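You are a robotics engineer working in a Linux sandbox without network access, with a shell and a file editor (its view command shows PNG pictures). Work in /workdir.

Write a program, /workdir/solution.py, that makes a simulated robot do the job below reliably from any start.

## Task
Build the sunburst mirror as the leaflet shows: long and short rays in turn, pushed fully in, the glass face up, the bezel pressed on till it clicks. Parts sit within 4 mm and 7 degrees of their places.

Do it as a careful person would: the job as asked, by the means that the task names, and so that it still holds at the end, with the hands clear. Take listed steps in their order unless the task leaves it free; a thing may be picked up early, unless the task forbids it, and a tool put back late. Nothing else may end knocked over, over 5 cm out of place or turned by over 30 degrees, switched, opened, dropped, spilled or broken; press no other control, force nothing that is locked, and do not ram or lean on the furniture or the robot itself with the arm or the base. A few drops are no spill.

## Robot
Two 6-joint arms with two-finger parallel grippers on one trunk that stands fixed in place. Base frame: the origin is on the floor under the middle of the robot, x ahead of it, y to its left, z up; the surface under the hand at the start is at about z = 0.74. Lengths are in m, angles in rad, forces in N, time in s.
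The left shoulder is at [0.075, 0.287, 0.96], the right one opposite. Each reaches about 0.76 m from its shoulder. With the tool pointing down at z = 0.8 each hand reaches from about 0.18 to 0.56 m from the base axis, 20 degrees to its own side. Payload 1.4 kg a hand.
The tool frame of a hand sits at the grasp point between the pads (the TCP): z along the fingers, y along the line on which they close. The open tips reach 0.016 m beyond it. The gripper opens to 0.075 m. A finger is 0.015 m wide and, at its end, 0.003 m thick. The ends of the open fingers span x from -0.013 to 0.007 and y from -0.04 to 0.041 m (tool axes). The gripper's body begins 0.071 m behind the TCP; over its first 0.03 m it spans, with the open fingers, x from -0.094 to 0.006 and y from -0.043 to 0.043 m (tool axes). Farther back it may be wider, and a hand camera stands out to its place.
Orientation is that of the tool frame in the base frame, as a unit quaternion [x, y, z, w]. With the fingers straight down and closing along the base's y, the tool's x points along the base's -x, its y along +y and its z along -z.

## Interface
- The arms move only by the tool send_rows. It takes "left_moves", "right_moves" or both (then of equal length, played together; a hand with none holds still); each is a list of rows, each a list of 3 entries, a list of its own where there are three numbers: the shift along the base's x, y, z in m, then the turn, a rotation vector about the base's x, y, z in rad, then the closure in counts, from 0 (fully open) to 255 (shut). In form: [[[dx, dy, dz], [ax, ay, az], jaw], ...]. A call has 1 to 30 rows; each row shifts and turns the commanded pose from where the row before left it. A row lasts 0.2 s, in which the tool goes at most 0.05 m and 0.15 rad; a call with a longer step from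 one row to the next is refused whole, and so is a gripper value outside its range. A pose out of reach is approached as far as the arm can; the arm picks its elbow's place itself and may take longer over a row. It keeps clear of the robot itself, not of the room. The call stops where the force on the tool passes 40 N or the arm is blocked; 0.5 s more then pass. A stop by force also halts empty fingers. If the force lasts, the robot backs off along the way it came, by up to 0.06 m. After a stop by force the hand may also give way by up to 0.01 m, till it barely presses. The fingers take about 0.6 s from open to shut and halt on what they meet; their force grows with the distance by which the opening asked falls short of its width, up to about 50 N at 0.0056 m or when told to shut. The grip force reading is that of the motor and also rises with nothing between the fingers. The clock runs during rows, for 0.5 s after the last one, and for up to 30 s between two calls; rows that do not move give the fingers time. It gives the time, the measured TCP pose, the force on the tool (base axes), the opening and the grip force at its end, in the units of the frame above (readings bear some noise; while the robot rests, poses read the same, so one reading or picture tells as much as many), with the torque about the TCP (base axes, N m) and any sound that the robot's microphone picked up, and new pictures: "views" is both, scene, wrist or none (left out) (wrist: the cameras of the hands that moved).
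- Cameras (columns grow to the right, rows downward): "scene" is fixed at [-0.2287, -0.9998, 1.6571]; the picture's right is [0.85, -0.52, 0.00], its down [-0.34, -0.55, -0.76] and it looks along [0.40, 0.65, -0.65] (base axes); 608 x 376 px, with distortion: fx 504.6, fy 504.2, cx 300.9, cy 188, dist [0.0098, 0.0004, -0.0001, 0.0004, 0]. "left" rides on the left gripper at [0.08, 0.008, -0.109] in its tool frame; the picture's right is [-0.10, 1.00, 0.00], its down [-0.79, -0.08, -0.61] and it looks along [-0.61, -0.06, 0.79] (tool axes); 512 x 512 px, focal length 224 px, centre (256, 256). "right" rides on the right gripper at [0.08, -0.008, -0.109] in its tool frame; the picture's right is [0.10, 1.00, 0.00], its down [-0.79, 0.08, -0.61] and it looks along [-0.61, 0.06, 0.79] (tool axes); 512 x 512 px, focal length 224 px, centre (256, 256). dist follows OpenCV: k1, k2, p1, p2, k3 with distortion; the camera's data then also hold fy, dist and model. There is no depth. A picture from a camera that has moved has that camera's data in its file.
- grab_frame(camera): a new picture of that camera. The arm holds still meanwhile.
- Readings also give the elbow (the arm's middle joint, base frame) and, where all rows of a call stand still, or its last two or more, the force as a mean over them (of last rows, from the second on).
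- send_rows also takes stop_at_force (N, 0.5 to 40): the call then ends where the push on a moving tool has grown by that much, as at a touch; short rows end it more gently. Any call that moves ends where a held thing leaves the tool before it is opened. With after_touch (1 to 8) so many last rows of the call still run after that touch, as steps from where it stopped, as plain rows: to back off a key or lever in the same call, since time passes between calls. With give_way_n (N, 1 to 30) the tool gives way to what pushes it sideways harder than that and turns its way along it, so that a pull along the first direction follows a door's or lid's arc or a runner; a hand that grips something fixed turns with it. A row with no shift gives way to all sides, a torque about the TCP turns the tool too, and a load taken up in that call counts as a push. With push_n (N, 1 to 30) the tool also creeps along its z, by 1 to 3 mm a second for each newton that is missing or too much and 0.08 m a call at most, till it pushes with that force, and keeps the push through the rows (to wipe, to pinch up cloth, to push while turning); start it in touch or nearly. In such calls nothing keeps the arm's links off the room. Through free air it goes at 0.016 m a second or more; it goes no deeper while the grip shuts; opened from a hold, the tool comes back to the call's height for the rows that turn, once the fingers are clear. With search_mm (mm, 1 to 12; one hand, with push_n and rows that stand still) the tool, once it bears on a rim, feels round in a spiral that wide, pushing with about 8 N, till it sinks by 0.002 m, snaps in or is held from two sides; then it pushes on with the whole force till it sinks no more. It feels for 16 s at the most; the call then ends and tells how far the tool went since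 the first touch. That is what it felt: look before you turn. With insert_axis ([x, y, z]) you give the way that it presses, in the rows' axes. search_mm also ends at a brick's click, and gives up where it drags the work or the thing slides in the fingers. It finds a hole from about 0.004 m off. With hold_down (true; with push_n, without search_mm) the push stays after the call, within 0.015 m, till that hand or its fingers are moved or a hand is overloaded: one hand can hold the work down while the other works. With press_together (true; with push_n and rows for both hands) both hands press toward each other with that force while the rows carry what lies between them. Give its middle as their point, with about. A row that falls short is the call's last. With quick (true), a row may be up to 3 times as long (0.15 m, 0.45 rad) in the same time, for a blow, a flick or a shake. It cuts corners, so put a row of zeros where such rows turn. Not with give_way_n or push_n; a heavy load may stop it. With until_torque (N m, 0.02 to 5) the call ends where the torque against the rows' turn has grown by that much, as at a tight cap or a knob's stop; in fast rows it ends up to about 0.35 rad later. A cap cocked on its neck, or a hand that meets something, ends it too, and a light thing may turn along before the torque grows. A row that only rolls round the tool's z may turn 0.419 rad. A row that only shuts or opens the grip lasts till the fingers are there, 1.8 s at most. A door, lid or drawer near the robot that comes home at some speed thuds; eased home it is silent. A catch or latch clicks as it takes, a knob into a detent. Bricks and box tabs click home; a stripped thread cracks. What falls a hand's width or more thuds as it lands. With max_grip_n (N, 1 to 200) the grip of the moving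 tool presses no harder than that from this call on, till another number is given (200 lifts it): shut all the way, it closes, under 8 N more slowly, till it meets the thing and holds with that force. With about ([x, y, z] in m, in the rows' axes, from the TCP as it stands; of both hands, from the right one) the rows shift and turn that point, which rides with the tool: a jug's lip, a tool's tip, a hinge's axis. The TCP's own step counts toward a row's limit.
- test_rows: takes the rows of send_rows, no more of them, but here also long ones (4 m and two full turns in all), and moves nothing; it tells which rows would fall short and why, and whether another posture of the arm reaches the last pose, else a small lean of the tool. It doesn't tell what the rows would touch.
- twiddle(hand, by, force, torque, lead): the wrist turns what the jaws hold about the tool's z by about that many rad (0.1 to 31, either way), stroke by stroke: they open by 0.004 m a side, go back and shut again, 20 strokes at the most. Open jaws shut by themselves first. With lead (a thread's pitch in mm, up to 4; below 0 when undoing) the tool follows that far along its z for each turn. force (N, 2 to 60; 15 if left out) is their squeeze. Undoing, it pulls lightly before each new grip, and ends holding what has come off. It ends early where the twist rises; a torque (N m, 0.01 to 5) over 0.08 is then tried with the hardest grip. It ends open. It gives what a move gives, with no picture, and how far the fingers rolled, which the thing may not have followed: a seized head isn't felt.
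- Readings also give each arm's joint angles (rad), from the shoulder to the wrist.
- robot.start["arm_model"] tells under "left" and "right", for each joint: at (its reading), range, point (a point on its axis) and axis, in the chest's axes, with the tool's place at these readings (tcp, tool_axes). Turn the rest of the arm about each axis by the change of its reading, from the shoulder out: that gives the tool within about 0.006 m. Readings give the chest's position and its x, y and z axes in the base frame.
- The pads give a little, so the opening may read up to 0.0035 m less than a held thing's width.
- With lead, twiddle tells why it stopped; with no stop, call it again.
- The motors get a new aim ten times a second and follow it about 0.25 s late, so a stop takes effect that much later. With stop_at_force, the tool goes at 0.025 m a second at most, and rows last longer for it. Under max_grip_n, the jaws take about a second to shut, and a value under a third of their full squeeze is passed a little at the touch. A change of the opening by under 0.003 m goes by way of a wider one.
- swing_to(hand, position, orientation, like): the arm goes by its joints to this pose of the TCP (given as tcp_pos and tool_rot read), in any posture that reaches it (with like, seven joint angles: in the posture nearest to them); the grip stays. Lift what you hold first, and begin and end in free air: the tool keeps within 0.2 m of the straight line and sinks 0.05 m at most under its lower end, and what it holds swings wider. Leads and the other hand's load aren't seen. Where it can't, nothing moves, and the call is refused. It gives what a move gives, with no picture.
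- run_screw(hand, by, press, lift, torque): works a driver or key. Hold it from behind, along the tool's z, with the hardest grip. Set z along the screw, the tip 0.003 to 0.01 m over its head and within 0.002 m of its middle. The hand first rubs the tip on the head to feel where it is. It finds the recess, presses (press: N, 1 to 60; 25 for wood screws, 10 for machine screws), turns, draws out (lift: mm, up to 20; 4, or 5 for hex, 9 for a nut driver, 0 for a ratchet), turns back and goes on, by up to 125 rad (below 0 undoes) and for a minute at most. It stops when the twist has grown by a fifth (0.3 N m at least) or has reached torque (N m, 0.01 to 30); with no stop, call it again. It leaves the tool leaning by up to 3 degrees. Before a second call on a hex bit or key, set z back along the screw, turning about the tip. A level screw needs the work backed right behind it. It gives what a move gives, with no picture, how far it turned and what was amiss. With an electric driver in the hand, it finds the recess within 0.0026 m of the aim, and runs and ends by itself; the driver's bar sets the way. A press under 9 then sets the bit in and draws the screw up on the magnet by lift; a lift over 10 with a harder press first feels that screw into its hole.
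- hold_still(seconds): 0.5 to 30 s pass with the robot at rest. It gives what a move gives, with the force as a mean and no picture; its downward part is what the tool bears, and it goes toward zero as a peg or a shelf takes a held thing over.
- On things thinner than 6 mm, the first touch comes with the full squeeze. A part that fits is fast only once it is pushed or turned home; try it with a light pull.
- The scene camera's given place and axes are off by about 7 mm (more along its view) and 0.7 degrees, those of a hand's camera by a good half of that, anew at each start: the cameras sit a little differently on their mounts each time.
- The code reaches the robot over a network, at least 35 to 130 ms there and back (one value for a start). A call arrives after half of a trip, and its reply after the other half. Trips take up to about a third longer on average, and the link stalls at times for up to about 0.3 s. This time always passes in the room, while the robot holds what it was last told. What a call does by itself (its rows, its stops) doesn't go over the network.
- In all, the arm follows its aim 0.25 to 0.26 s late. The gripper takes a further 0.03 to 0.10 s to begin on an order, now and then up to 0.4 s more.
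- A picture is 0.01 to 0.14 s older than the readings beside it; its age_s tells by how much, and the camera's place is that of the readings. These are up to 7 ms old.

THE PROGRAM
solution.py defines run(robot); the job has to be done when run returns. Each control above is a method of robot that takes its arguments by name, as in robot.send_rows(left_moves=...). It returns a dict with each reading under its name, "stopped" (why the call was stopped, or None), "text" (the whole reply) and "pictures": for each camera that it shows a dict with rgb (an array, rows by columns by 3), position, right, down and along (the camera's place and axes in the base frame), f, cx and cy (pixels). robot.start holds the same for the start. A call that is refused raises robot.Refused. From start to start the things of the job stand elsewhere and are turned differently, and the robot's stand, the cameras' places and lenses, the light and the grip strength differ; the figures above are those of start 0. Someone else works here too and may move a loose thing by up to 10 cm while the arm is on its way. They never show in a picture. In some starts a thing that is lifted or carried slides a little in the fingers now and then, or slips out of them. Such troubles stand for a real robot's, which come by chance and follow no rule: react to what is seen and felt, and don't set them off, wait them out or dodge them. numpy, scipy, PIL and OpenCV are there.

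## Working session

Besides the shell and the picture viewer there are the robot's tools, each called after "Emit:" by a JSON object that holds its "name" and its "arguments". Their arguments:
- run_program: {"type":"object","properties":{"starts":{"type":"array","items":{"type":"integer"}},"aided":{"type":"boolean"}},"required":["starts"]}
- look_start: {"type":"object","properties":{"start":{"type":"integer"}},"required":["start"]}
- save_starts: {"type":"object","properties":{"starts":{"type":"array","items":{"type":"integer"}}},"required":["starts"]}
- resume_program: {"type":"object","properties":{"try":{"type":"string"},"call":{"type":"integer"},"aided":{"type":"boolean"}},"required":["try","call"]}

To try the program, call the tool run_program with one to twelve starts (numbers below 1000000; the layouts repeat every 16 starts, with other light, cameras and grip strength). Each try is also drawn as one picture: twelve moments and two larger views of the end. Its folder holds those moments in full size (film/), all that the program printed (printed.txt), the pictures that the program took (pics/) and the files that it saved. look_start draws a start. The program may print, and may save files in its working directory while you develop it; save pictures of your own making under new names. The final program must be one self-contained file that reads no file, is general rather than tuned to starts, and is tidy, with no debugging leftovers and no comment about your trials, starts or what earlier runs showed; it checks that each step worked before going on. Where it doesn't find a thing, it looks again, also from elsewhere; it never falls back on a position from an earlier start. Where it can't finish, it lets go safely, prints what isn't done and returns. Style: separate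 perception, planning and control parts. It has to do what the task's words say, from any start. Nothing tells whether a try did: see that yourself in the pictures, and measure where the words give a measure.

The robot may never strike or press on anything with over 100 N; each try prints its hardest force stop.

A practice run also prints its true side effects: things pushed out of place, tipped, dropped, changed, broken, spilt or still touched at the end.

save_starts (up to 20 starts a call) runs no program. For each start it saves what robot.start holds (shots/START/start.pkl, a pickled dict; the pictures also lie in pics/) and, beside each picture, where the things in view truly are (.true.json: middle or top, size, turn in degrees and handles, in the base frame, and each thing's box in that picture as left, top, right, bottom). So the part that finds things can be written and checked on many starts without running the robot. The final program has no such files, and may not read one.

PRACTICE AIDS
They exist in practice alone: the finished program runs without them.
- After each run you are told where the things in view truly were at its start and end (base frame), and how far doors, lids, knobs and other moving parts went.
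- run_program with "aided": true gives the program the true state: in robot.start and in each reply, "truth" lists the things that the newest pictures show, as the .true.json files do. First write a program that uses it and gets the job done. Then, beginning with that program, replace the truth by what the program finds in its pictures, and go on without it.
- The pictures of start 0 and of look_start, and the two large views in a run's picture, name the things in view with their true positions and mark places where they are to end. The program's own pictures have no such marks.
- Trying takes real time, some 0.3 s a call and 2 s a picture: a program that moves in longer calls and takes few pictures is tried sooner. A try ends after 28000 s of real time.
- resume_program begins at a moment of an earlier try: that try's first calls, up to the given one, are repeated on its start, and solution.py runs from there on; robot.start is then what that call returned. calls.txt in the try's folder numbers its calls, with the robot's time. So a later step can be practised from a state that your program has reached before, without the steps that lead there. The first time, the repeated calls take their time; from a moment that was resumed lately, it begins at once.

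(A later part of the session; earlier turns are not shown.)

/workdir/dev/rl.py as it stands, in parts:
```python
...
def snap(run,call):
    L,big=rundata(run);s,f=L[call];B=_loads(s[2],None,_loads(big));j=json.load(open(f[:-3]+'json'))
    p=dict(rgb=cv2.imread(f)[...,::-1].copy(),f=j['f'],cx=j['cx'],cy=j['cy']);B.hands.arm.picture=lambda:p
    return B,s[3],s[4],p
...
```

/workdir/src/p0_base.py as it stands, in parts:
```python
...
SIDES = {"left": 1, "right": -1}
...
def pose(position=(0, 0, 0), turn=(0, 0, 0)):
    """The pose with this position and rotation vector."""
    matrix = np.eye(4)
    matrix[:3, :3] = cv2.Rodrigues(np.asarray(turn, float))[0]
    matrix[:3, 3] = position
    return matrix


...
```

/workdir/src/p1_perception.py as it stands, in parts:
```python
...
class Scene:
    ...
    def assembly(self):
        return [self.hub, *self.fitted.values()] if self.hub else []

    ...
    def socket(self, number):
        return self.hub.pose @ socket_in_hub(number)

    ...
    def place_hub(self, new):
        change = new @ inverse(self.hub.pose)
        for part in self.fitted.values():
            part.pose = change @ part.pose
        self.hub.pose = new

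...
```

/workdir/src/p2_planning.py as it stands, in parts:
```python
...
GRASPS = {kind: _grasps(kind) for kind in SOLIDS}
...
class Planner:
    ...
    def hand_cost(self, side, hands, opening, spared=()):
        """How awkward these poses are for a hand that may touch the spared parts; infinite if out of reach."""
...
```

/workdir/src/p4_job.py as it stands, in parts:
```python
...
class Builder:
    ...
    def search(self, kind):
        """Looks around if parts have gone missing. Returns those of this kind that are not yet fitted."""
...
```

```bash
cd /workdir; W=190 dev/l 039 96:620:960 | grep -v "look .* n[0-9]$" | head -150
```

```text
== 96
622 look r z46.7 off(-1.8 -0.0 -0.0) w15.8 n0 hubmove[0.9 -0.5]/0.1 err[-13 -2]/0.0 sup0.91 slid[-0.8 0.6 -0.4] end[9.0 1.2 41.7][-0.2 1.8 0.0] gap30.0/T29.7 heldz51.6/T53 tilt0
622 lay_in_lane short@[418 -95]/-63 11
622 set_down [412 -85 746][-63 0 0]
625 grip_level short@[419 -98]/-63
627 look r z-0.2 off(-1.5 0.0 -0.1) w15.8 n0 hubmove[-0.3 1.5]/0.4 err[-14 -1]/0.5 sup0.91 slid[-0.7 1.0 -0.4] end[13.7 0.9 -4.5][0.1 1.8 -1.0] gap34.7/T34.2 heldz5.4/T6 tilt0
627 enter_socket short@[420 -98]/-64 11 -0.001
629 look r z3.4 off(-2.3 0.0 -0.1) w15.8 n0 hubmove[-1.1 0.0]/0.0 err[-15 -1]/0.5 sup0.80 slid[0.0 0.0 0.0] end[6.2 1.4 -1.7][0.1 -0.4 -0.0] gap27.2/T27.0 heldz9.5/T10 tilt1
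630 trim x1 [-0.3 -0.0 -0.1] [-0.2 -0.8 -1.1]
631 look r z4.3 off(-2.0 0.0 -0.1) w15.8 n0 hubmove[-0.1 -0.2]/-0.0 err[-15 -1]/0.5 sup0.81 slid[0.0 0.0 0.0] end[4.2 0.2 -0.4][0.2 0.2 1.1] gap25.2/T24.3 heldz10.4/T10 tilt0
631 trim x0 [-0.2 -0.2 -0.5] [-0.2 -0.8 -1.1]
633 look r z4.5 off(-2.3 0.0 -0.1) w15.8 n0 hubmove[-0.1 0.4]/0.1 err[-15 -1]/0.6 sup0.76 slid[0.0 0.0 0.0] end[-1.1 0.5 -0.1][0.3 0.4 1.5] gap19.9/T19.0 heldz10.6/T11 tilt0
635 look r z5.1 off(-3.2 0.0 -0.1) w15.8 n0 hubmove[-0.4 0.6]/-0.2 err[-15 -0]/0.3 sup0.74 slid[0.0 0.0 0.0] end[-9.5 0.3 1.8][0.4 2.2 2.3] gap11.5/T10.0 heldz11.4/T12 tilt2
635 = True
635 push_home short@[409 -75]/-60 11
635 push_in 11 0
637 look r z5.6 off(-3.3 0.0 -0.1) w15.8 n0 hubmove[0.0 0.4]/-0.5 err[-15 0]/-0.1 sup0.55 slid[0.0 0.0 0.0] end[-20.0 0.5 0.5][0.0 -0.4 0.0] gap1.0/T-0.3 heldz11.8/T12 tilt1
637 = True
638 home_rays (0.0015, 0.0023, 0.003)
638 inspect_rays
641 look r z85.0 off(-2.0 0.0 0.0) w74.6 n0 hubmove[-0.8 -1.0]/0.2 err[-16 -1]/0.1
643 look r z81.8 off(-2.9 -0.1 -0.1) w74.6 n0 hubmove[3.0 -1.2]/-0.1 err[-13 -2]/0.0
643 rest
646 look l z93.6 off(-1.1 0.0 -0.0) w74.6 n0 hubmove[0.1 6.1]/0.0 err[-13 4]/0.1
648 look l z87.8 off(-0.3 0.0 0.0) w74.6 n0 hubmove[-2.6 -2.8]/-0.3 err[-16 1]/-0.2
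648 = [0.2 0.2 -0.2 -0.8 -0.5 0.6 1.7 3.8 1.9 1.2 1.7 -0.5]
648 reseat_ray 6
648 take long@[286 58]/146 left c0.4 [25 0 -4][180 0 0] ->[312 40]/147
650 look l z65.6 off(2.5 -0.1 -0.2) w50.5 n0 hubmove[5.9 -1.4]/1.7 err[-10 0]/1.5
651 trim x0 [0.9 -0.9 1.5] [-0.1 -0.6 -0.0]
653 push_in 6
655 let_go
656 reseat_ray 7
656 take short@[290 6]/180 left c0.7 [25 0 -4][180 0 12] ->[307 6]/178
658 look l z63.5 off(3.0 -0.1 -0.2) w50.2 n0 hubmove[-2.7 -0.6]/-1.8 err[-12 -1]/-0.3
659 trim x0 [0.0 -0.1 -0.0] [-0.1 -0.3 -0.1]
661 push_in 7
663 let_go
664 reseat_ray 8
664 take long@[284 -39]/-154 left c0.5 [18 0 -4][ 0 0 -12] ->[311 -25]/-153
667 look l z57.2 off(-2.1 0.0 -0.0) w50.2 n0 hubmove[0.2 0.6]/0.4 err[-13 -0]/0.1
669 trim x1 [-0.5 0.5 -1.0] [-0.4 -0.0 0.2]
671 push_in 8
673 let_go
674 reseat_ray 10
674 take long@[363 -91]/-95 left c0.3 [18 0 -4][ 0 0 -12] ->[366 -60]/-93
676 look l z63.1 off(-0.5 0.0 -0.0) w50.2 n0 hubmove[0.4 1.9]/-0.9 err[-13 1]/0.2
677 trim x0 [-1.4 -0.1 -0.6] [-0.0 0.4 0.3]
679 push_in 10
681 let_go
682 inspect_rays
684 look l z89.4 off(-0.9 -0.0 -0.1) w74.6 n0 hubmove[0.3 1.7]/0.9 err[-13 3]/0.0
686 look l z83.3 off(-0.8 -0.0 0.0) w74.6 n0 hubmove[-2.8 -2.1]/-0.2 err[-16 0]/-0.2
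686 rest
689 look r z92.4 off(-2.0 -0.0 -0.1) w74.6 n0 hubmove[2.9 -3.9]/0.3 err[-13 -3]/0.1
691 look r z84.3 off(-1.2 0.0 -0.0) w74.6 n0 hubmove[-3.9 2.0]/0.3 err[-17 -1]/0.4
691 = [0.9 1.1 0.1 -0.9 -0.5 0.8 2.0 3.4 0.3 1.5 -0.1 0.2]
691 reseat_ray 7
691 take short@[283 7]/177 right c0.7 [25 0 -4][180 0 12] ->[302 7]/177
693 look r z65.7 off(2.6 0.0 -0.2) w49.5 n0 hubmove[6.9 0.5]/0.7 err[-10 -1]/1.1
694 trim x0 [0.3 0.4 -1.0] [-0.2 0.1 -0.2]
696 push_in 7
698 let_go
699 inspect_rays
701 look r z76.3 off(-1.0 0.0 -0.0) w74.6 n0 hubmove[-5.6 -0.5]/-0.3 err[-17 -0]/0.8
704 look r z76.1 off(-3.0 -0.1 -0.1) w74.6 n0 hubmove[4.7 -2.8]/-0.4 err[-12 -3]/0.4
704 rest
707 look l z91.2 off(-0.2 -0.0 -0.0) w74.6 n0 hubmove[-0.3 6.9]/-0.0 err[-13 4]/0.4
709 look l z105.8 off(-1.3 0.0 0.0) w74.6 n0 hubmove[-0.3 -2.3]/0.1 err[-13 1]/0.5
711 look l z107.3 off(-1.1 0.0 0.0) w74.6 n0 hubmove[1.1 0.0]/-0.1 err[-12 2]/0.5
711 = [2.0 1.3 -0.4 -0.4 -0.4 0.9 1.0 3.8 1.2 2.3 -0.3 0.2]
711 reseat_ray 7
711 take short@[290 9]/179 left c0.7 [25 0 -4][180 0 12] ->[308 8]/177
713 look l z66.5 off(2.8 -0.1 -0.2) w49.8 n0 hubmove[-0.6 -2.9]/-0.7 err[-12 -1]/-0.2
716 trim x2 [-1.4 0.9 -0.8] [-0.0 -0.1 -0.1]
718 push_in 7
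720 let_go
721 fit_mirror
721 stack mirror [0.006]
721 take mirror@[415 414]/0 left c0.0 [0 0 5][15 0 0] ->[372 3]/-57
726 trim x2 [-1.2 1.0 -1.0] [0.2 0.1 -0.2]
728 carry_over [372 3 762][-57 0 0]
730 INJECT drop mirror@[370 30]/-53 on hub@[372 3]/-33
734 FAILURE the mirror is not in the fingers as it should be w=0.0
734 let_go
737 look l z114.2 off(-1.2 0.1 0.1) w74.6 n1 hubmove[-0.3 -0.9]/-0.3 err[-14 1]/0.8
737 fit_mirror
737 stack mirror [0.006]
737 take mirror@[368 27]/0 left c2.5 [0 0 5][-45 0 0] ->[371 6]/0
739 look l z81.3 off(1.0 -0.2 0.1) w74.6 n1 hubmove[1.2 -5.2]/-0.4 err[-12 -4]/0.4
742 trim x2 [0.9 -0.3 1.1] [-0.0 -0.0 0.0]
744 carry_over [371 6 762][0 0 0]
747 look l z55.5 off(-0.2 0.1 -0.0) w56.4 n0 hubmove[-1.9 5.8]/0.3 err[-14 2]/0.7 sup0.93 slid[-2.1 1.6 -0.7] rel[-2.9 2.2]/T[-4 2] heldz49.6/T51 tilt3
749 look l z34.9 off(0.1 0.1 -0.0) w56.4 n0 hubmove[-0.5 -0.7]/-0.2 err[-15 1]/0.5 sup0.84 slid[0.0 0.0 0.0] rel[-1.0 1.7]/T[-2 2] heldz29.1/T31 tilt2
750 trim x1 [-0.4 0.5 -1.2] [0.4 0.2 -0.6]
751 look l z34.7 off(-0.3 0.1 -0.0) w56.4 n0 hubmove[0.4 -0.3]/0.0 err[-14 1]/0.6 sup0.81 slid[0.0 0.0 0.0] rel[-0.0 -0.2]/T[-1 0] heldz28.8/T30 tilt2
751 trim x0 [0.0 0.2 -0.8] [0.4 0.2 -0.5]
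754 trim x3 [-0.8 0.8 0.6] [0.1 -0.1 -0.4]
755 settle_mirror
758 look l z82.9 off(-1.1 0.1 -0.0) w74.9 n0 hubmove[1.8 0.2]/0.1 err[-13 1]/0.7
759 trim x0 [1.7 0.4 2.0] [-0.1 -0.2 0.0]
766 look l z87.5 off(-0.3 -0.0 0.1) w74.9 n0 hubmove[-0.7 -0.9]/-0.5 err[-13 -0]/0.2
767 trim x0 [-0.7 -0.4 2.0] [-0.3 0.0 0.4]
771 fit_bezel
771 stack bezel [0.018, 0.008]
771 take bezel@[317 -511]/0 right c0.0 [-13 33 16][15 0 0] ->[372 5]/29
771 rest
777 trim x1 [-1.6 -1.8 2.3] [-0.4 -0.1 0.2]
779 carry_over [372 5 762][29 0 0]
781 INJECT drop bezel@[358 -120]/22 on long@[367 -87]/-93
785 FAILURE the bezel is not in the fingers as it should be w=0.0
785 let_go
788 look r z115.1 off(-1.1 -0.0 0.2) w74.9 n1 hubmove[-0.9 0.7]/-0.8 err[-14 -2]/0.4
788 fit_bezel
788 stack bezel [0.018, 0.008]
788 take bezel@[363 -117]/0 right c2.0 [-36 -4 16][90 0 0] ->[371 3]/-29
793 trim x2 [0.5 0.5 -3.7] [0.4 0.3 -0.2]
795 carry_over [371 3 762][-29 0 0]
798 look r z66.3 off(-3.3 -0.1 0.1) w22.4 n0 hubmove[0.1 0.8]/-0.1 err[-14 -1]/0.2 sup0.58 slid[-1.5 3.7 0.9] rel[-0.8 2.8]/T[-3 3] heldz51.9/T60 tilt11
800 look r z55.9 off(-5.6 -0.1 0.1) w22.4 n0 hubmove[0.3 1.0]/-2.9 err[-14 -0]/-2.7 sup0.58 slid[0.0 0.0 0.0] rel[1.0 1.2]/T[-1 1] heldz40.8/T52 tilt11
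803 trim x3 [0.2 -1.0 -1.2] [-0.6 -0.3 -1.4]
804 look r z54.9 off(-7.0 -0.1 0.1) w22.4 n0 hubmove[-0.0 1.1]/-1.6 err[-14 1]/-4.3 sup0.57 slid[0.0 0.0 0.0] rel[0.4 -0.2]/T[-2 0] heldz39.8/T52 tilt10
804 trim x0 [-0.4 -0.1 0.2] [-0.6 -0.4 -3.1]
805 look r z54.5 off(-6.9 -0.1 0.1) w22.4 n0 hubmove[-0.6 -0.6]/-0.2 err[-14 0]/-4.5 sup0.57 slid[0.0 0.0 0.0] rel[0.5 -0.1]/T[-2 0] heldz39.4/T51 tilt10
807 trim x2 [0.1 0.2 -0.3] [0.3 -0.5 -2.2]
808 look r z45.2 off(-7.3 -0.1 0.1) w22.4 n0 hubmove[0.2 0.6]/0.1 err[-14 1]/-4.4 sup0.56 slid[0.0 0.0 0.0] rel[-0.3 -0.7]/T[-2 0] heldz29.9/T42 tilt10
810 trim x2 [0.5 -0.0 0.6] [0.3 -0.9 -3.6]
811 look r z45.2 off(-7.2 -0.1 0.1) w22.4 n0 hubmove[-0.3 -0.8]/-0.0 err[-14 0]/-4.5 sup0.55 slid[0.0 0.0 0.0] rel[-0.1 1.0]/T[-2 1] heldz29.6/T42 tilt10
812 trim x1 [0.3 -0.0 0.4] [0.3 -0.9 -2.6]
815 trim x3 [0.1 1.6 0.6] [0.9 -1.0 0.1]
816 press_bezel -0.700
819 look r z93.4 off(-2.2 -0.2 0.0) w66.3 n0 hubmove[0.3 -1.7]/4.2 err[-13 -2]/-0.2
822 HEARD snap
823 = True
823 home_rays (0.002, 0.0025, 0.003)
823 inspect_rays
825 look r z84.0 off(-1.9 -0.1 -0.1) w74.9 n0 hubmove[0.2 -1.2]/0.3 err[-13 -3]/0.1
828 look r z80.7 off(-0.8 -0.0 0.0) w74.9 n0 hubmove[-3.5 2.1]/0.3 err[-17 -1]/0.4
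828 rest
831 look l z85.3 off(-2.7 0.0 -0.1) w74.9 n0 hubmove[5.7 2.3]/0.1 err[-11 2]/0.5
833 look l z101.1 off(-0.4 -0.0 -0.0) w74.9 n0 hubmove[-1.7 0.8]/-0.5 err[-13 2]/0.1
833 = [2.3 1.4 0.2 0.8 -0.0 1.2 2.1 4.1 0.7 1.7 -0.2 0.1]
833 reseat_ray 6
833 take long@[293 59]/145 right c0.5 [18 0 -4][0 0 0] ->[318 42]/147
833 rest
837 look r z61.0 off(-3.2 0.0 -0.0) w50.2 n0 hubmove[-0.6 -2.6]/0.3 err[-13 -0]/0.4
838 trim x0 [0.4 -0.3 1.6] [0.1 0.0 -0.1]
840 push_in 6
842 let_go
843 reseat_ray 7
```

```bash
cd /workdir; W=190 dev/l 039 96:843:960 | grep -v "rest$\|let_go" | head -70; ls runs/039_start96 runs/039_start96/film; sed -n 655,665p runs/039_start96/calls.txt | cut -c1-400
```

```text
== 96
843 reseat_ray 7
843 take short@[289 8]/178 right c1.7 [18 0 -4][180 0 0] ->[307 8]/177
846 look r z95.8 off(-0.2 -0.0 -0.0) w50.2 n0 hubmove[4.6 -0.1]/0.0 err[-9 -0]/1.4
847 trim x0 [-1.7 0.2 1.7] [0.1 -0.0 0.1]
849 push_in 7
852 reseat_ray 0
852 take long@[454 -45]/-32 right c0.1 [18 0 -4][0 0 0] ->[429 -30]/-33
854 look r z63.1 off(-1.3 -0.0 -0.0) w50.2 n0 hubmove[-6.0 0.1]/-0.5 err[-15 -0]/0.9
855 trim x0 [-0.6 -0.5 0.9] [0.0 -0.0 0.3]
857 push_in 0
860 inspect_rays
863 look r z83.3 off(-1.8 -0.1 -0.1) w74.6 n0 hubmove[3.4 -0.3]/1.3 err[-13 -2]/0.2
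866 look r z81.7 off(-0.5 0.0 -0.0) w74.6 n0 hubmove[-3.3 1.6]/0.2 err[-16 -1]/0.4
869 look l z84.0 off(-2.4 0.0 -0.1) w74.9 n0 hubmove[5.8 2.3]/0.1 err[-11 2]/0.5
871 look l z98.4 off(-0.9 0.0 -0.1) w74.9 n0 hubmove[-1.8 1.2]/-0.6 err[-12 3]/-0.1
871 = [-0.5 1.5 0.7 1.0 -0.4 1.9 0.6 5.0 0.3 2.2 -0.4 0.5]
871 reseat_ray 7
871 take short@[291 12]/-180 left c1.2 [18 0 -4][180 0 0] ->[310 12]/178
873 look l z90.0 off(-0.7 0.0 0.0) w50.2 n0 hubmove[4.8 -4.2]/4.4 err[-8 -1]/4.3
875 trim x1 [-0.3 -0.8 0.2] [-0.4 0.0 -0.1]
877 FAILURE the short ray is not in the fingers as it should be w=0.0
879 inspect_rays
881 look l z90.2 off(-0.7 -0.0 -0.0) w74.9 n0 hubmove[-5.7 1.9]/-2.5 err[-13 1]/-0.3
884 look l z86.4 off(-0.2 0.0 -0.0) w74.9 n0 hubmove[-1.5 -1.4]/-0.2 err[-15 0]/-0.4
887 look r z82.2 off(-1.4 -0.0 -0.1) w74.6 n0 hubmove[2.1 -4.8]/0.2 err[-13 -5]/-0.3
889 look r z100.5 off(-1.2 0.0 0.0) w74.6 n0 hubmove[-3.2 3.9]/0.4 err[-16 -1]/0.1
889 = [-0.8 1.7 1.4 0.4 0.3 0.7 0.3 5.1 0.7 2.8 -0.4 -0.1]
889 reseat_ray 7
889 take short@[287 5]/-178 right c2.5 [18 0 -4][180 0 0] ->[306 5]/-180
891 look r z93.0 off(-0.0 0.0 -0.0) w50.5 n0 hubmove[8.8 -4.2]/-1.5 err[-7 -5]/-1.4
894 trim x2 [-0.5 1.8 -0.6] [0.1 0.1 0.2]
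896 push_in 7
runs/039_start96:
calls.txt
film
film.png
log.txt
pics
printed.txt
snaps.pkl
solution.py

runs/039_start96/film:
00_0s.png
01_51s.png
02_100s.png
03_161s.png
04_260s.png
05_407s.png
06_662s.png
07_820s.png
08_1009s.png
09_1245s.png
10_1533s.png
11_1839s.png
655 1314.0 s send_rows
656 1316.2 s send_rows
657 1318.6 s send_rows
658 1319.3 s send_rows
659 1322.2 s send_rows
660 1324.4 s send_rows
661 1325.6 s send_rows
662 1327.5 s send_rows
663 1328.7 s send_rows
664 1330.8 s send_rows
665 1337.5 s send_rows
```

```bash
cd /workdir; W=190 dev/l 039 103:640:1100 | grep "= \[\|reseat\|take\|FAIL\|fit_" | head -60
```

```text
667 = [0.4 -1.2 3.0 -0.2 0.9 0.9 3.9 3.0 3.2 2.1 3.9 -0.7]
667 reseat_ray 6
667 take long@[280 61]/148 left c0.7 [25 0 -4][180 0 12] ->[308 44]/148
676 reseat_ray 2
676 take long@[446 51]/27 left c0.1 [18 0 -4][0 0 0] ->[417 37]/28
687 reseat_ray 7
687 take short@[282 14]/178 left c0.7 [25 0 -4][180 0 12] ->[299 13]/176
695 reseat_ray 8
695 take long@[281 -40]/-153 left c0.5 [18 0 -4][ 0 0 -12] ->[310 -25]/-154
704 reseat_ray 9
704 take short@[322 -66]/-123 left c0.1 [18 0 -4][0 0 0] ->[332 -50]/-122
712 reseat_ray 10
712 take long@[361 -94]/-93 left c0.2 [18 0 -4][ 0 0 -12] ->[363 -60]/-92
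731 = [0.4 -1.5 -0.9 -0.3 1.3 0.5 3.8 2.6 0.4 -0.8 0.4 -1.4]
731 reseat_ray 7
731 take short@[283 6]/177 right c0.9 [25 0 -4][180 0 12] ->[299 5]/178
739 reseat_ray 6
739 take long@[283 55]/150 right c0.5 [9 0 -4][0 0 0] ->[311 38]/149
758 = [1.1 -0.4 -0.6 -0.2 1.3 0.6 0.5 3.4 1.1 -0.3 -0.5 0.3]
758 reseat_ray 7
758 take short@[285 11]/178 left c0.7 [25 0 -4][180 0 12] ->[303 10]/176
766 fit_mirror
766 take mirror@[454 358]/0 left c0.4 [0 0 5][90 0 0] ->[367 4]/-143
778 FAILURE the mirror is not in the fingers as it should be w=0.0
781 fit_mirror
781 take mirror@[372 44]/0 left c0.1 [0 0 5][-15 0 0] ->[366 6]/-29
812 fit_bezel
812 take bezel@[466 -511]/0 right c0.0 [-4 36 16][0 0 0] ->[368 5]/57
826 FAILURE the bezel is not in the fingers as it should be w=0.0
829 fit_bezel
829 take bezel@[403 -105]/0 right c0.0 [-33 14 16][60 0 0] ->[366 3]/0
876 = [1.7 -0.8 -0.6 -0.0 1.7 0.5 1.0 4.4 1.4 -0.3 -0.7 0.2]
876 reseat_ray 7
876 take short@[285 12]/175 left c2.7 [18 0 -4][180 0 0] ->[304 10]/177
893 = [3.3 -0.4 -0.2 -0.0 1.5 0.8 1.3 5.8 0.4 -0.4 -0.4 -0.1]
893 reseat_ray 0
893 take long@[447 -49]/-32 right c0.2 [18 0 -4][0 0 0] ->[418 -31]/-32
901 reseat_ray 7
901 take short@[280 6]/179 right c3.0 [25 0 -4][180 0 12] ->[300 6]/178
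922 = [-1.3 -0.1 0.3 0.2 1.3 1.4 0.6 7.2 1.6 -0.4 -0.5 0.1]
922 reseat_ray 7
922 take short@[289 11]/179 left c1.1 [18 0 -4][180 0 0] ->[310 10]/177
```

```bash
cd /workdir; cat > dev/rs.py <<'E'
import glob,re,sys
for f in sorted(sum([glob.glob('/workdir/runs/%s*/log.txt'%p) for p in sys.argv[1:]],[])):
    L=open(f).read().split('\n');gaps=None;pend=[]
    for i,l in enumerate(L):
        m=re.search(r'= \[([-\d. inf]+)\]$',l)
        if m and len(m.group(1).split())==12:
            g=[float(x) for x in m.group(1).split()]
            for n,t,g0 in pend: print(f.split('/')[-2][:12],n,'%.1f -> %.1f'%(g0,g[n]),t)
            gaps=g;pend=[]
        m=re.search(r'reseat_ray (\d+)',l)
        if m and gaps: pend.append((int(m.group(1)),re.sub(r'\s+',' ',L[i+1])[:85],gaps[int(m.group(1))]))
E
python3 dev/rs.py 036 037 038 039 | grep "\[-\?180"; echo; python3 dev/rs.py 036 037 038 039 | grep -v "\[-\?180" | awk '{print $3,$5}' | tr '\n' ';'
```

```text
036_start64 10 2.1 -> 1.5  566 1162 take long@[367 101]/87 left c0.5 [25 0 -4][180 0 0] ->[365 71]/88
036_start64 1 1.9 -> 2.4  579 1196 take short@[285 10]/177 right c0.9 [25 0 -4][180 0 12] ->[301 9]/178
036_start64 1 2.4 -> 2.2  603 1258 take short@[284 2]/-179 right c1.7 [25 0 -4][180 0 12] ->[300 3]/179
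036_start64 1 2.5 -> 2.0  710 1493 take short@[284 3]/-179 right c6.2 [18 0 -4][180 0 0] ->[300 3]/179
036_start67 2 2.1 -> 1.1  571 1178 take long@[365 95]/88 left c0.5 [25 0 -4][180 0 0] ->[364 64]/87
036_start67 5 2.2 -> 1.4  584 1212 take short@[284 5]/177 right c0.8 [25 0 -4][180 0 12] ->[300 4]/178
036_start67 6 2.4 -> 1.2  587 1221 take long@[280 -42]/-154 right c0.8 [25 0 -4][180 0 12] ->[307 -28]/-152
036_start67 8 1.8 -> 1.4  589 1224 take long@[360 -94]/-93 right c0.5 [25 0 -4][180 0 0] ->[361 -63]/-92
036_start67 5 2.2 -> 1.9  703 1476 take short@[283 7]/177 right c6.1 [18 0 -3][180 -10 0] ->[300 6]/176
036_start70 11 1.6 -> 2.5  581 1194 take short@[283 8]/177 left c1.2 [25 0 -4][180 0 12] ->[298 7]/178
036_start70 11 2.5 -> 1.9  593 1226 take short@[282 5]/177 right c1.8 [25 0 -4][180 0 12] ->[299 4]/178
036_start77 4 1.8 -> 1.3  827 1605 take long@[328 51]/148 left c0.4 [25 0 -4][180 0 0] ->[353 34]/148
038_start85 6 1.9 -> 0.1  558 1166 take long@[287 -53]/-151 right c0.4 [25 0 -4][180 0 0] ->[313 -38]/-149
038_start88 0 2.0 -> 1.3  555 1134 take long@[289 53]/148 left c0.5 [25 0 -4][180 0 0] ->[315 37]/147
038_start90 10 3.0 -> 1.3  547 1177 take long@[327 56]/147 left c0.4 [25 0 -4][180 0 0] ->[354 39]/148
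038_start90 11 2.9 -> 0.8  555 1194 take short@[331 11]/177 left c0.5 [25 0 -4][180 0 0] ->[349 10]/177
038_start91 2 1.9 -> 1.7  518 1053 take long@[277 60]/148 left c0.8 [25 0 -4][180 0 12] ->[302 44]/148
038_start94 6 2.5 -> -0.4  554 1132 take long@[362 102]/88 left c0.5 [25 0 -4][180 0 0] ->[361 72]/87
038_start94 8 3.5 -> 1.4  563 1152 take long@[279 62]/146 left c0.7 [25 0 -4][180 0 12] ->[306 44]/147
039_start103 6 3.9 -> 3.8  667 1346 take long@[280 61]/148 left c0.7 [25 0 -4][180 0 12] ->[308 44]/148
039_start103 7 3.0 -> 2.6  687 1384 take short@[282 14]/178 left c0.7 [25 0 -4][180 0 12] ->[299 13]/176
039_start103 7 2.6 -> 3.4  731 1475 take short@[283 6]/177 right c0.9 [25 0 -4][180 0 12] ->[299 5]/178
039_start103 7 3.4 -> 4.4  758 1542 take short@[285 11]/178 left c0.7 [25 0 -4][180 0 12] ->[303 10]/176
039_start103 7 4.4 -> 5.8  876 1769 take short@[285 12]/175 left c2.7 [18 0 -4][180 0 0] ->[304 10]/177
039_start103 7 5.8 -> 7.2  901 1834 take short@[280 6]/179 right c3.0 [25 0 -4][180 0 12] ->[300 6]/178
039_start104 8 2.2 -> 2.1  653 1365 take long@[286 59]/148 left c0.7 [25 0 -4][180 0 12] ->[313 43]/147
039_start104 9 3.2 -> 3.5  661 1382 take short@[284 10]/177 left c0.8 [25 0 -4][180 0 12] ->[301 10]/177
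039_start104 9 3.5 -> 3.1  687 1446 take short@[286 9]/178 right c0.7 [25 0 -4][180 0 12] ->[305 8]/177
039_start104 9 3.1 -> 3.8  705 1493 take short@[289 13]/178 left c0.8 [25 0 -4][180 0 12] ->[306 12]/177
039_start104 9 3.8 -> 3.2  916 1897 take short@[288 12]/179 right c1.3 [18 0 -4][180 0 0] ->[307 11]/178
039_start104 9 3.2 -> 1.0  943 1961 take short@[289 15]/178 right c2.3 [18 0 -4][180 0 0] ->[307 15]/178
039_start107 2 1.8 -> 1.0  675 1381 take long@[277 54]/149 left c0.7 [25 0 -4][180 0 12] ->[303 39]/149
039_start110 0 1.9 -> 2.4  724 1448 take long@[272 53]/150 left c0.8 [25 0 -4][180 0 12] ->[298 39]/149
039_start96 6 1.7 -> 2.0  648 1300 take long@[286 58]/146 left c0.4 [25 0 -4][180 0 0] ->[312 40]/147
039_start96 7 3.8 -> 3.4  656 1316 take short@[290 6]/180 left c0.7 [25 0 -4][180 0 12] ->[307 6]/178
039_start96 7 3.4 -> 3.8  691 1392 take short@[283 7]/177 right c0.7 [25 0 -4][180 0 12] ->[302 7]/177
039_start96 7 3.8 -> 4.1  711 1446 take short@[290 9]/179 left c0.7 [25 0 -4][180 0 12] ->[308 8]/177
039_start96 7 4.1 -> 5.0  843 1698 take short@[289 8]/178 right c1.7 [18 0 -4][180 0 0] ->[307 8]/177
039_start96 7 5.0 -> 5.1  871 1765 take short@[291 12]/-180 left c1.2 [18 0 -4][180 0 0] ->[310 12]/178
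039_start97 5 1.7 -> 2.5  686 1393 take short@[281 6]/178 left c0.8 [25 0 -4][180 0 12] ->[297 5]/177
039_start97 5 2.5 -> 2.3  705 1443 take short@[278 8]/178 right c0.8 [25 0 -4][180 0 12] ->[295 7]/177
039_start98 11 2.6 -> 2.6  733 1490 take short@[283 8]/178 left c0.8 [25 0 -4][180 0 12] ->[300 7]/177
039_start98 11 2.6 -> 2.5  750 1537 take short@[283 6]/176 right c0.8 [25 0 -4][180 0 12] ->[300 5]/178

1.9 0.4;1.6 0.7;2.4 -0.2;2.0 0.2;2.5 -0.3;2.0 0.6;2.0 -1.4;2.9 0.1;2.6 0.7;1.7 0.9;1.9 0.5;1.9 -0.5;2.1 -0.0;1.7 1.3;2.9 -1.8;2.0 1.1;1.9 0.7;3.0 -0.9;3.2 0.4;2.1 -0.8;3.9 0.4;3.8 0.5;3.3 -1.3;3.6 1.1;3.3 0.8;2.3 0.8;2.4 0.3;2.4 0.5;1.6 -0.2;1.9 0.3;1.7 -0.1;2.1 0.6;2.3 -0.5;2.4 0.8;2.2 0.8;2.3 -0.6;
```

```bash
cd /workdir/dev; cat st.py; cat ed.py; sed -n 1,40p t5.py
```

```text
"""python3 st.py run:call ... arm state at builder snapshots"""
from rl import *
for a in sys.argv[1:]:
    run,n=a.split(':');n=int(n)
    snaps,big=pickle.load(open(glob.glob('/workdir/runs/%s*'%run)[0]+'/snaps.pkl','rb'))
    s=[x for x in snaps if x[1]==n][0];B=_loads(s[2],None,_loads(big));arm=B.hands.arm
    print(a,s[0],_show(arm.hand),'angles',arm.angles,'aim-angles',(arm.aim-arm.angles)*1e3,'F',arm.reply[arm.side+'_contact_force'],'T',arm.reply[arm.side+'_torque'],'front/back',B.scene.space.front,B.scene.space.back)
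print(arm.chain.low,arm.chain.high)
import glob
def rep(old,new):
    hits=[(f,open(f).read()) for f in sorted(glob.glob('/workdir/src/p*.py'))]
    hits=[(f,s) for f,s in hits if old in s]
    assert len(hits)==1 and hits[0][1].count(old)==1,(len(hits),old[:80])
    open(hits[0][0],'w').write(hits[0][1].replace(old,new))
def between(a,b,new):
    """replace from a (inclusive) up to b (exclusive)"""
    hits=[(f,open(f).read()) for f in sorted(glob.glob('/workdir/src/p*.py'))]
    hits=[(f,s) for f,s in hits if a in s]
    assert len(hits)==1 and hits[0][1].count(a)==1,(len(hits),a)
    f,s=hits[0];i=s.index(a);j=s.index(b,i+len(a)) if b else len(s)
    open(f,'w').write(s[:i]+new+s[j:])
from rl import *
run,n=sys.argv[1].split(':');B,T,args,p=snap(run,int(n));arm=B.hands.arm;arm.adopt(arm.chain.forward(arm.angles));v=arm.view();eye=v.camera[:3,3];print(_show(arm.hand),eye)
for kind in sys.argv[2:]:
  for rim in _blobs(v,kind):
    G=(_ray_guesses if kind in BLADE else _disc_guesses)(v,kind,rim)
    pts=v.ground(rim,.006);print(kind,rim.mean(0),np.ptp(pts,axis=0)*1e3,len(G))
    for g in G:
        d=length(g.centre-eye);v.fit([g], SLIDING + (0, 0, 0.002, 0, 0, 0), reaches=(8, 4, 2));print('   ',_show(g),'d%.2f sup%.2f shown%.2f table%.2f'%(d,g.support,g.shown,v.on_table(g)))
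```

```bash
cd /workdir/dev; cat rl.py | head -50; cat > dz.py <<'E'
from rl import *
for run,n in (('039_start96',648),('039_start96',833),('039_start103',667)):
    B,T,args,p=snap(run,n);P=B.planner;S=B.scene
    print(run,n,S.hub.xy,P.spot,P.chains['left'].low,P.chains['left'].high)
    for num in (6,7):
        ray=S.fitted[num];G,A=GRASPS[ray.kind];ok=G[:,0,0]>0
        out=[]
        for a in (60,90,120,150,160,165,170,175,180,185,190,195,200,210):
            S.place_hub(S.hub.pose@pose(turn=(0,0,np.radians(a)-ray.yaw)))
            c=[(A[ok]+P.hand_cost(s,ray.pose@G[ok],0.03,[ray])+P.hand_cost(s,S.socket(num)@G[ok],0.03,S.assembly())).min() for s in SIDES]
            out.append('%d:%.1f/%.1f'%(a,*c))
        print(ray.kind,*out)
E
python3 dz.py
```

```text
"""python3 rl.py run cols scale x0,y0,x1,y1 calls...  (suffix m: masks, r: raw)"""
exec(open('/workdir/dev/lib.py').read()); exec(open('/workdir/dev/wrap.py').read())
import json,functools
@functools.lru_cache(None)
def rundata(run):
    d=sorted(glob.glob('/workdir/runs/%s*'%run))[0] if not glob.glob('/workdir/runs/'+run) else '/workdir/runs/'+run
    snaps,big=pickle.load(open(d+'/snaps.pkl','rb'));L=[s for s in snaps if s[0]=='look']
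    F=sorted([f for f in glob.glob(d+'/pics/*.png') if '/000_' not in f and 'scene' not in f],key=lambda f:int(f.split('/')[-1].split('_')[0]))
    F=F[-len(L):]
    return {s[1]:(s,f) for s,f in zip(L,F)},big
def snap(run,call):
    L,big=rundata(run);s,f=L[call];B=_loads(s[2],None,_loads(big));j=json.load(open(f[:-3]+'json'))
    p=dict(rgb=cv2.imread(f)[...,::-1].copy(),f=j['f'],cx=j['cx'],cy=j['cy']);B.hands.arm.picture=lambda:p
    return B,s[3],s[4],p
def redo(run,call):
    B,T,args,p=snap(run,call)
    try: seen=B.hands.look(*args[0],**args[1])
    except Failure as e: print(call,e);seen=[]
    return B,T,seen,p
__all__=[k for k in globals() if not k.startswith('__')]
if __name__=='__main__':
    run,cols,sc=sys.argv[1],int(sys.argv[2]),float(sys.argv[3]);c=(np.array(list(map(int,sys.argv[4].split(','))))*sc).astype(int);ims=[]
    for a in sys.argv[5:]:
        if ':' in a: run,a=a.split(':')
        n=int(a.rstrip('mr'))
        if a[-1]=='r': im=cv2.resize(snap(run,n)[3]['rgb'][...,::-1],None,fx=sc,fy=sc,interpolation=cv2.INTER_CUBIC)
        else:
            B,T,seen,p=redo(run,n);v=B.hands.view
            im=cv2.resize(masks(v,512),None,fx=sc,fy=sc,interpolation=0) if a[-1]=='m' else draw(v,B.scene.parts(),sc,512,False)
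        im=im[c[1]:c[3],c[0]:c[2]].copy();cv2.putText(im,a,(3,14),0,.5,(0,0,255),1);ims.append(im)
    sheet(ims,cols)
039_start96 648 [0.37 0.01] [0.37 0.  ] [-2.58 -1.54  0.03 -1.54  0.03 -2.06] [3.02 2.06 3.05 1.54 3.11 2.06]
long 60:0.2/0.4 90:1.0/0.3 120:inf/0.1 150:inf/0.5 160:inf/0.5 165:inf/1.0 170:inf/1.4 175:inf/3.7 180:inf/inf 185:3.8/inf 190:1.4/inf 195:1.0/inf 200:0.5/inf 210:0.5/inf
short 60:0.2/0.4 90:0.9/0.3 120:inf/0.1 150:inf/0.4 160:inf/0.5 165:inf/0.6 170:inf/1.6 175:inf/3.4 180:inf/11.1 185:4.1/inf 190:2.1/inf 195:0.6/inf 200:0.5/inf 210:0.4/inf
039_start96 833 [0.37 0.01] [0.37 0.  ] [-2.58 -1.54  0.03 -1.54  0.03 -2.06] [3.02 2.06 3.05 1.54 3.11 2.06]
long 60:0.2/0.4 90:1.2/0.3 120:inf/0.1 150:inf/0.4 160:inf/0.6 165:inf/0.8 170:inf/2.0 175:inf/4.6 180:7.6/inf 185:3.3/inf 190:1.2/inf 195:0.6/inf 200:0.5/inf 210:0.2/inf
short 60:0.2/0.4 90:0.9/0.3 120:inf/0.1 150:inf/0.4 160:inf/0.5 165:inf/0.5 170:inf/1.3 175:inf/3.8 180:inf/inf 185:4.4/inf 190:1.6/inf 195:0.6/inf 200:0.5/inf 210:0.4/inf
039_start103 667 [0.36 0.01] [0.36 0.  ] [-2.58 -1.54  0.03 -1.54  0.03 -2.06] [3.02 2.06 3.05 1.54 3.11 2.06]
long 60:0.2/0.4 90:2.0/0.2 120:inf/0.1 150:inf/0.5 160:inf/0.5 165:inf/0.6 170:inf/1.8 175:inf/2.9 180:4.6/6.0 185:2.3/inf 190:1.5/inf 195:0.6/inf 200:0.6/inf 210:0.4/inf
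short 60:0.2/0.4 90:3.1/0.2 120:inf/0.1 150:inf/0.5 160:inf/0.5 165:inf/0.5 170:inf/1.6 175:inf/2.6 180:5.4/5.3 185:2.4/inf 190:1.7/inf 195:0.5/inf 200:0.5/inf 210:0.5/inf
```

```bash
cd /workdir; W=170 dev/l 039 100:486:502 100:585:603 110:572:606 | grep -v "rest$" | head -90
```

```text
== 100
486 carry_over [409 -84 746][-62 0 0]
488 INJECT drop short@[364 -80]/-62 on long@[360 -91]/-92
492 FAILURE the short ray is not in the fingers as it should be w=0.0
492 let_go
495 look r z107.9 off(-4.1 -0.4 -0.2) w74.9 n2 hubmove[1.0 -2.5]/-0.4 err[-11 -5]/0.7
495 fit_ray short
495 park short@[378 -81]/16
495 take short@[378 -81]/16 right c6.5 [18 0 -3][ 0 10 0] ->[301 -204]/16
497 look r z57.6 off(-1.8 -0.2 -0.1) w50.0 n0 hubmove[0.8 3.3]/-0.5 err[-10 -1]/0.2
497 FAILURE the short ray is not where it was w=50.0
497 let_go
499 look r z114.5 off(-0.7 -0.5 -0.2) w74.9 n2 hubmove[0.2 -1.0]/0.4 err[-10 -2]/0.6
499 park short@[388 -67]/-0
499 take short@[388 -67]/-0 right c15.3 [25 0 -2][ 0 20 24] ->[285 -210]/45
501 look r z52.7 off(-1.0 -0.1 0.1) w50.0 n0 hubmove[-6.5 2.9]/0.2 err[-16 1]/0.8
501 FAILURE the short ray is not where it was w=50.0
501 let_go
== 100
585 look r z50.5 off(-4.1 -0.3 -0.2) w50.0 n0 hubmove[5.4 -5.4]/-0.7 err[-10 -5]/-0.1
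585 FAILURE the short ray is not where it was w=50.0
585 let_go
587 look r z111.6 off(-2.5 -0.6 -0.3) w74.9 n2 hubmove[-1.7 0.2]/0.4 err[-12 -5]/0.3
587 park short@[382 -76]/7
587 take short@[382 -76]/7 right c17.2 [25 0 -2][ 0 20 -24] ->[461 -202]/7
589 look r z55.8 off(-1.8 -0.3 -0.2) w50.0 n0 hubmove[5.1 5.5]/-0.5 err[-7 0]/-0.2
589 FAILURE the short ray is not where it was w=50.0
589 let_go
591 look r z106.3 off(-2.4 -0.3 0.0) w74.9 n0 PARTS14 hubmove[0.4 -1.0]/0.2 err[-7 -1]/-0.1
591 look_around
593 look r z144.6 off(1.8 0.1 -0.2) w74.9 n1 PARTS14
595 look r z128.5 off(0.0 -0.0 0.0) w74.9 n0 PARTS14
597 look r z120.2 off(0.2 -0.0 0.0) w74.9 n3
597 park short@[379 -68]/-21
597 take short@[379 -68]/-21 right c10.6 [25 0 -2][ 0 20 24] ->[302 -206]/24
599 look r z64.7 off(-2.0 -0.2 -0.0) w50.0 n1 hubmove[-6.0 -0.4]/0.8 err[-13 -1]/0.7
600 trim x0 [-0.2 -0.2 0.0] [-0.3 0.2 -0.1]
602 FAILURE the short ray is not in the fingers as it should be w=10.8
602 let_go
602 set_down [396 -66 746][-1 0 0]
602 let_go
602 set_down [396 -66 746][-1 0 0]
602 let_go
602 set_down [396 -66 746][-1 0 0]
602 let_go
602 set_down [396 -66 746][-1 0 0]
602 let_go
602 set_down [396 -66 746][-1 0 0]
602 let_go
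602 set_down [396 -66 746][-1 0 0]
== 110
573 carry_over [398 -86 746][-62 0 0]
575 INJECT drop short@[343 -96]/-49 on long@[349 -93]/-92
579 FAILURE the short ray is not in the fingers as it should be w=0.0
579 let_go
582 look r z113.0 off(-2.3 -0.6 0.0) w74.7 n2 hubmove[0.6 0.4]/-0.2 err[-8 -2]/0.6
582 fit_ray short
582 park short@[324 -99]/-99
582 take short@[324 -99]/-99 right c6.8 [25 0 -3][180 0 -35] ->[399 -202]/171
585 look r z58.8 off(-1.7 -0.2 0.0) w49.6 n1 hubmove[2.4 5.3]/-1.3 err[-6 3]/-0.7
587 trim x1 [0.6 -0.2 -0.1] [-0.1 -0.2 -0.1]
589 FAILURE the short ray is not in the fingers as it should be w=11.1
589 let_go
589 set_down [324 -107 746][-101 0 0]
595 look r z100.4 off(-1.4 -0.1 0.1) w74.5 n1
595 park short@[327 -116]/-102
595 take short@[327 -116]/-102 right c7.8 [25 0 -2][180 -20 -24] ->[379 -203]/168
597 look r z56.4 off(1.1 0.1 -0.0) w49.6 n1
600 trim x2 [0.7 0.9 1.6] [0.0 0.2 0.1]
602 STOPPED stopped in row 1 (right hand): the force on the tool passed its limit at 40 N (the readings are from after the stop); the commanded pose is now the measured o
603 FAILURE the right arm stopped: stopped in row 1 (right hand): the force on the tool passed its limit at 40 N (the readings are from after the stop); the commanded pos
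603 let_go
```

```bash
cd /workdir/dev; python3 rl.py 039_start100 3 1 0,0,512,330 495 497 501 599 039_start110:582 597 039_start99:645 647 651; W=150 ./l 039 99:630:655 2>/dev/null | head -5
```

```text
== 99
630 fit_ray short
630 park short@[440 -243]/0
630 take short@[440 -243]/0 right c80.4 [25 0 -2][ 0 -20 -12] ->[480 -310]/45
630 rest
```

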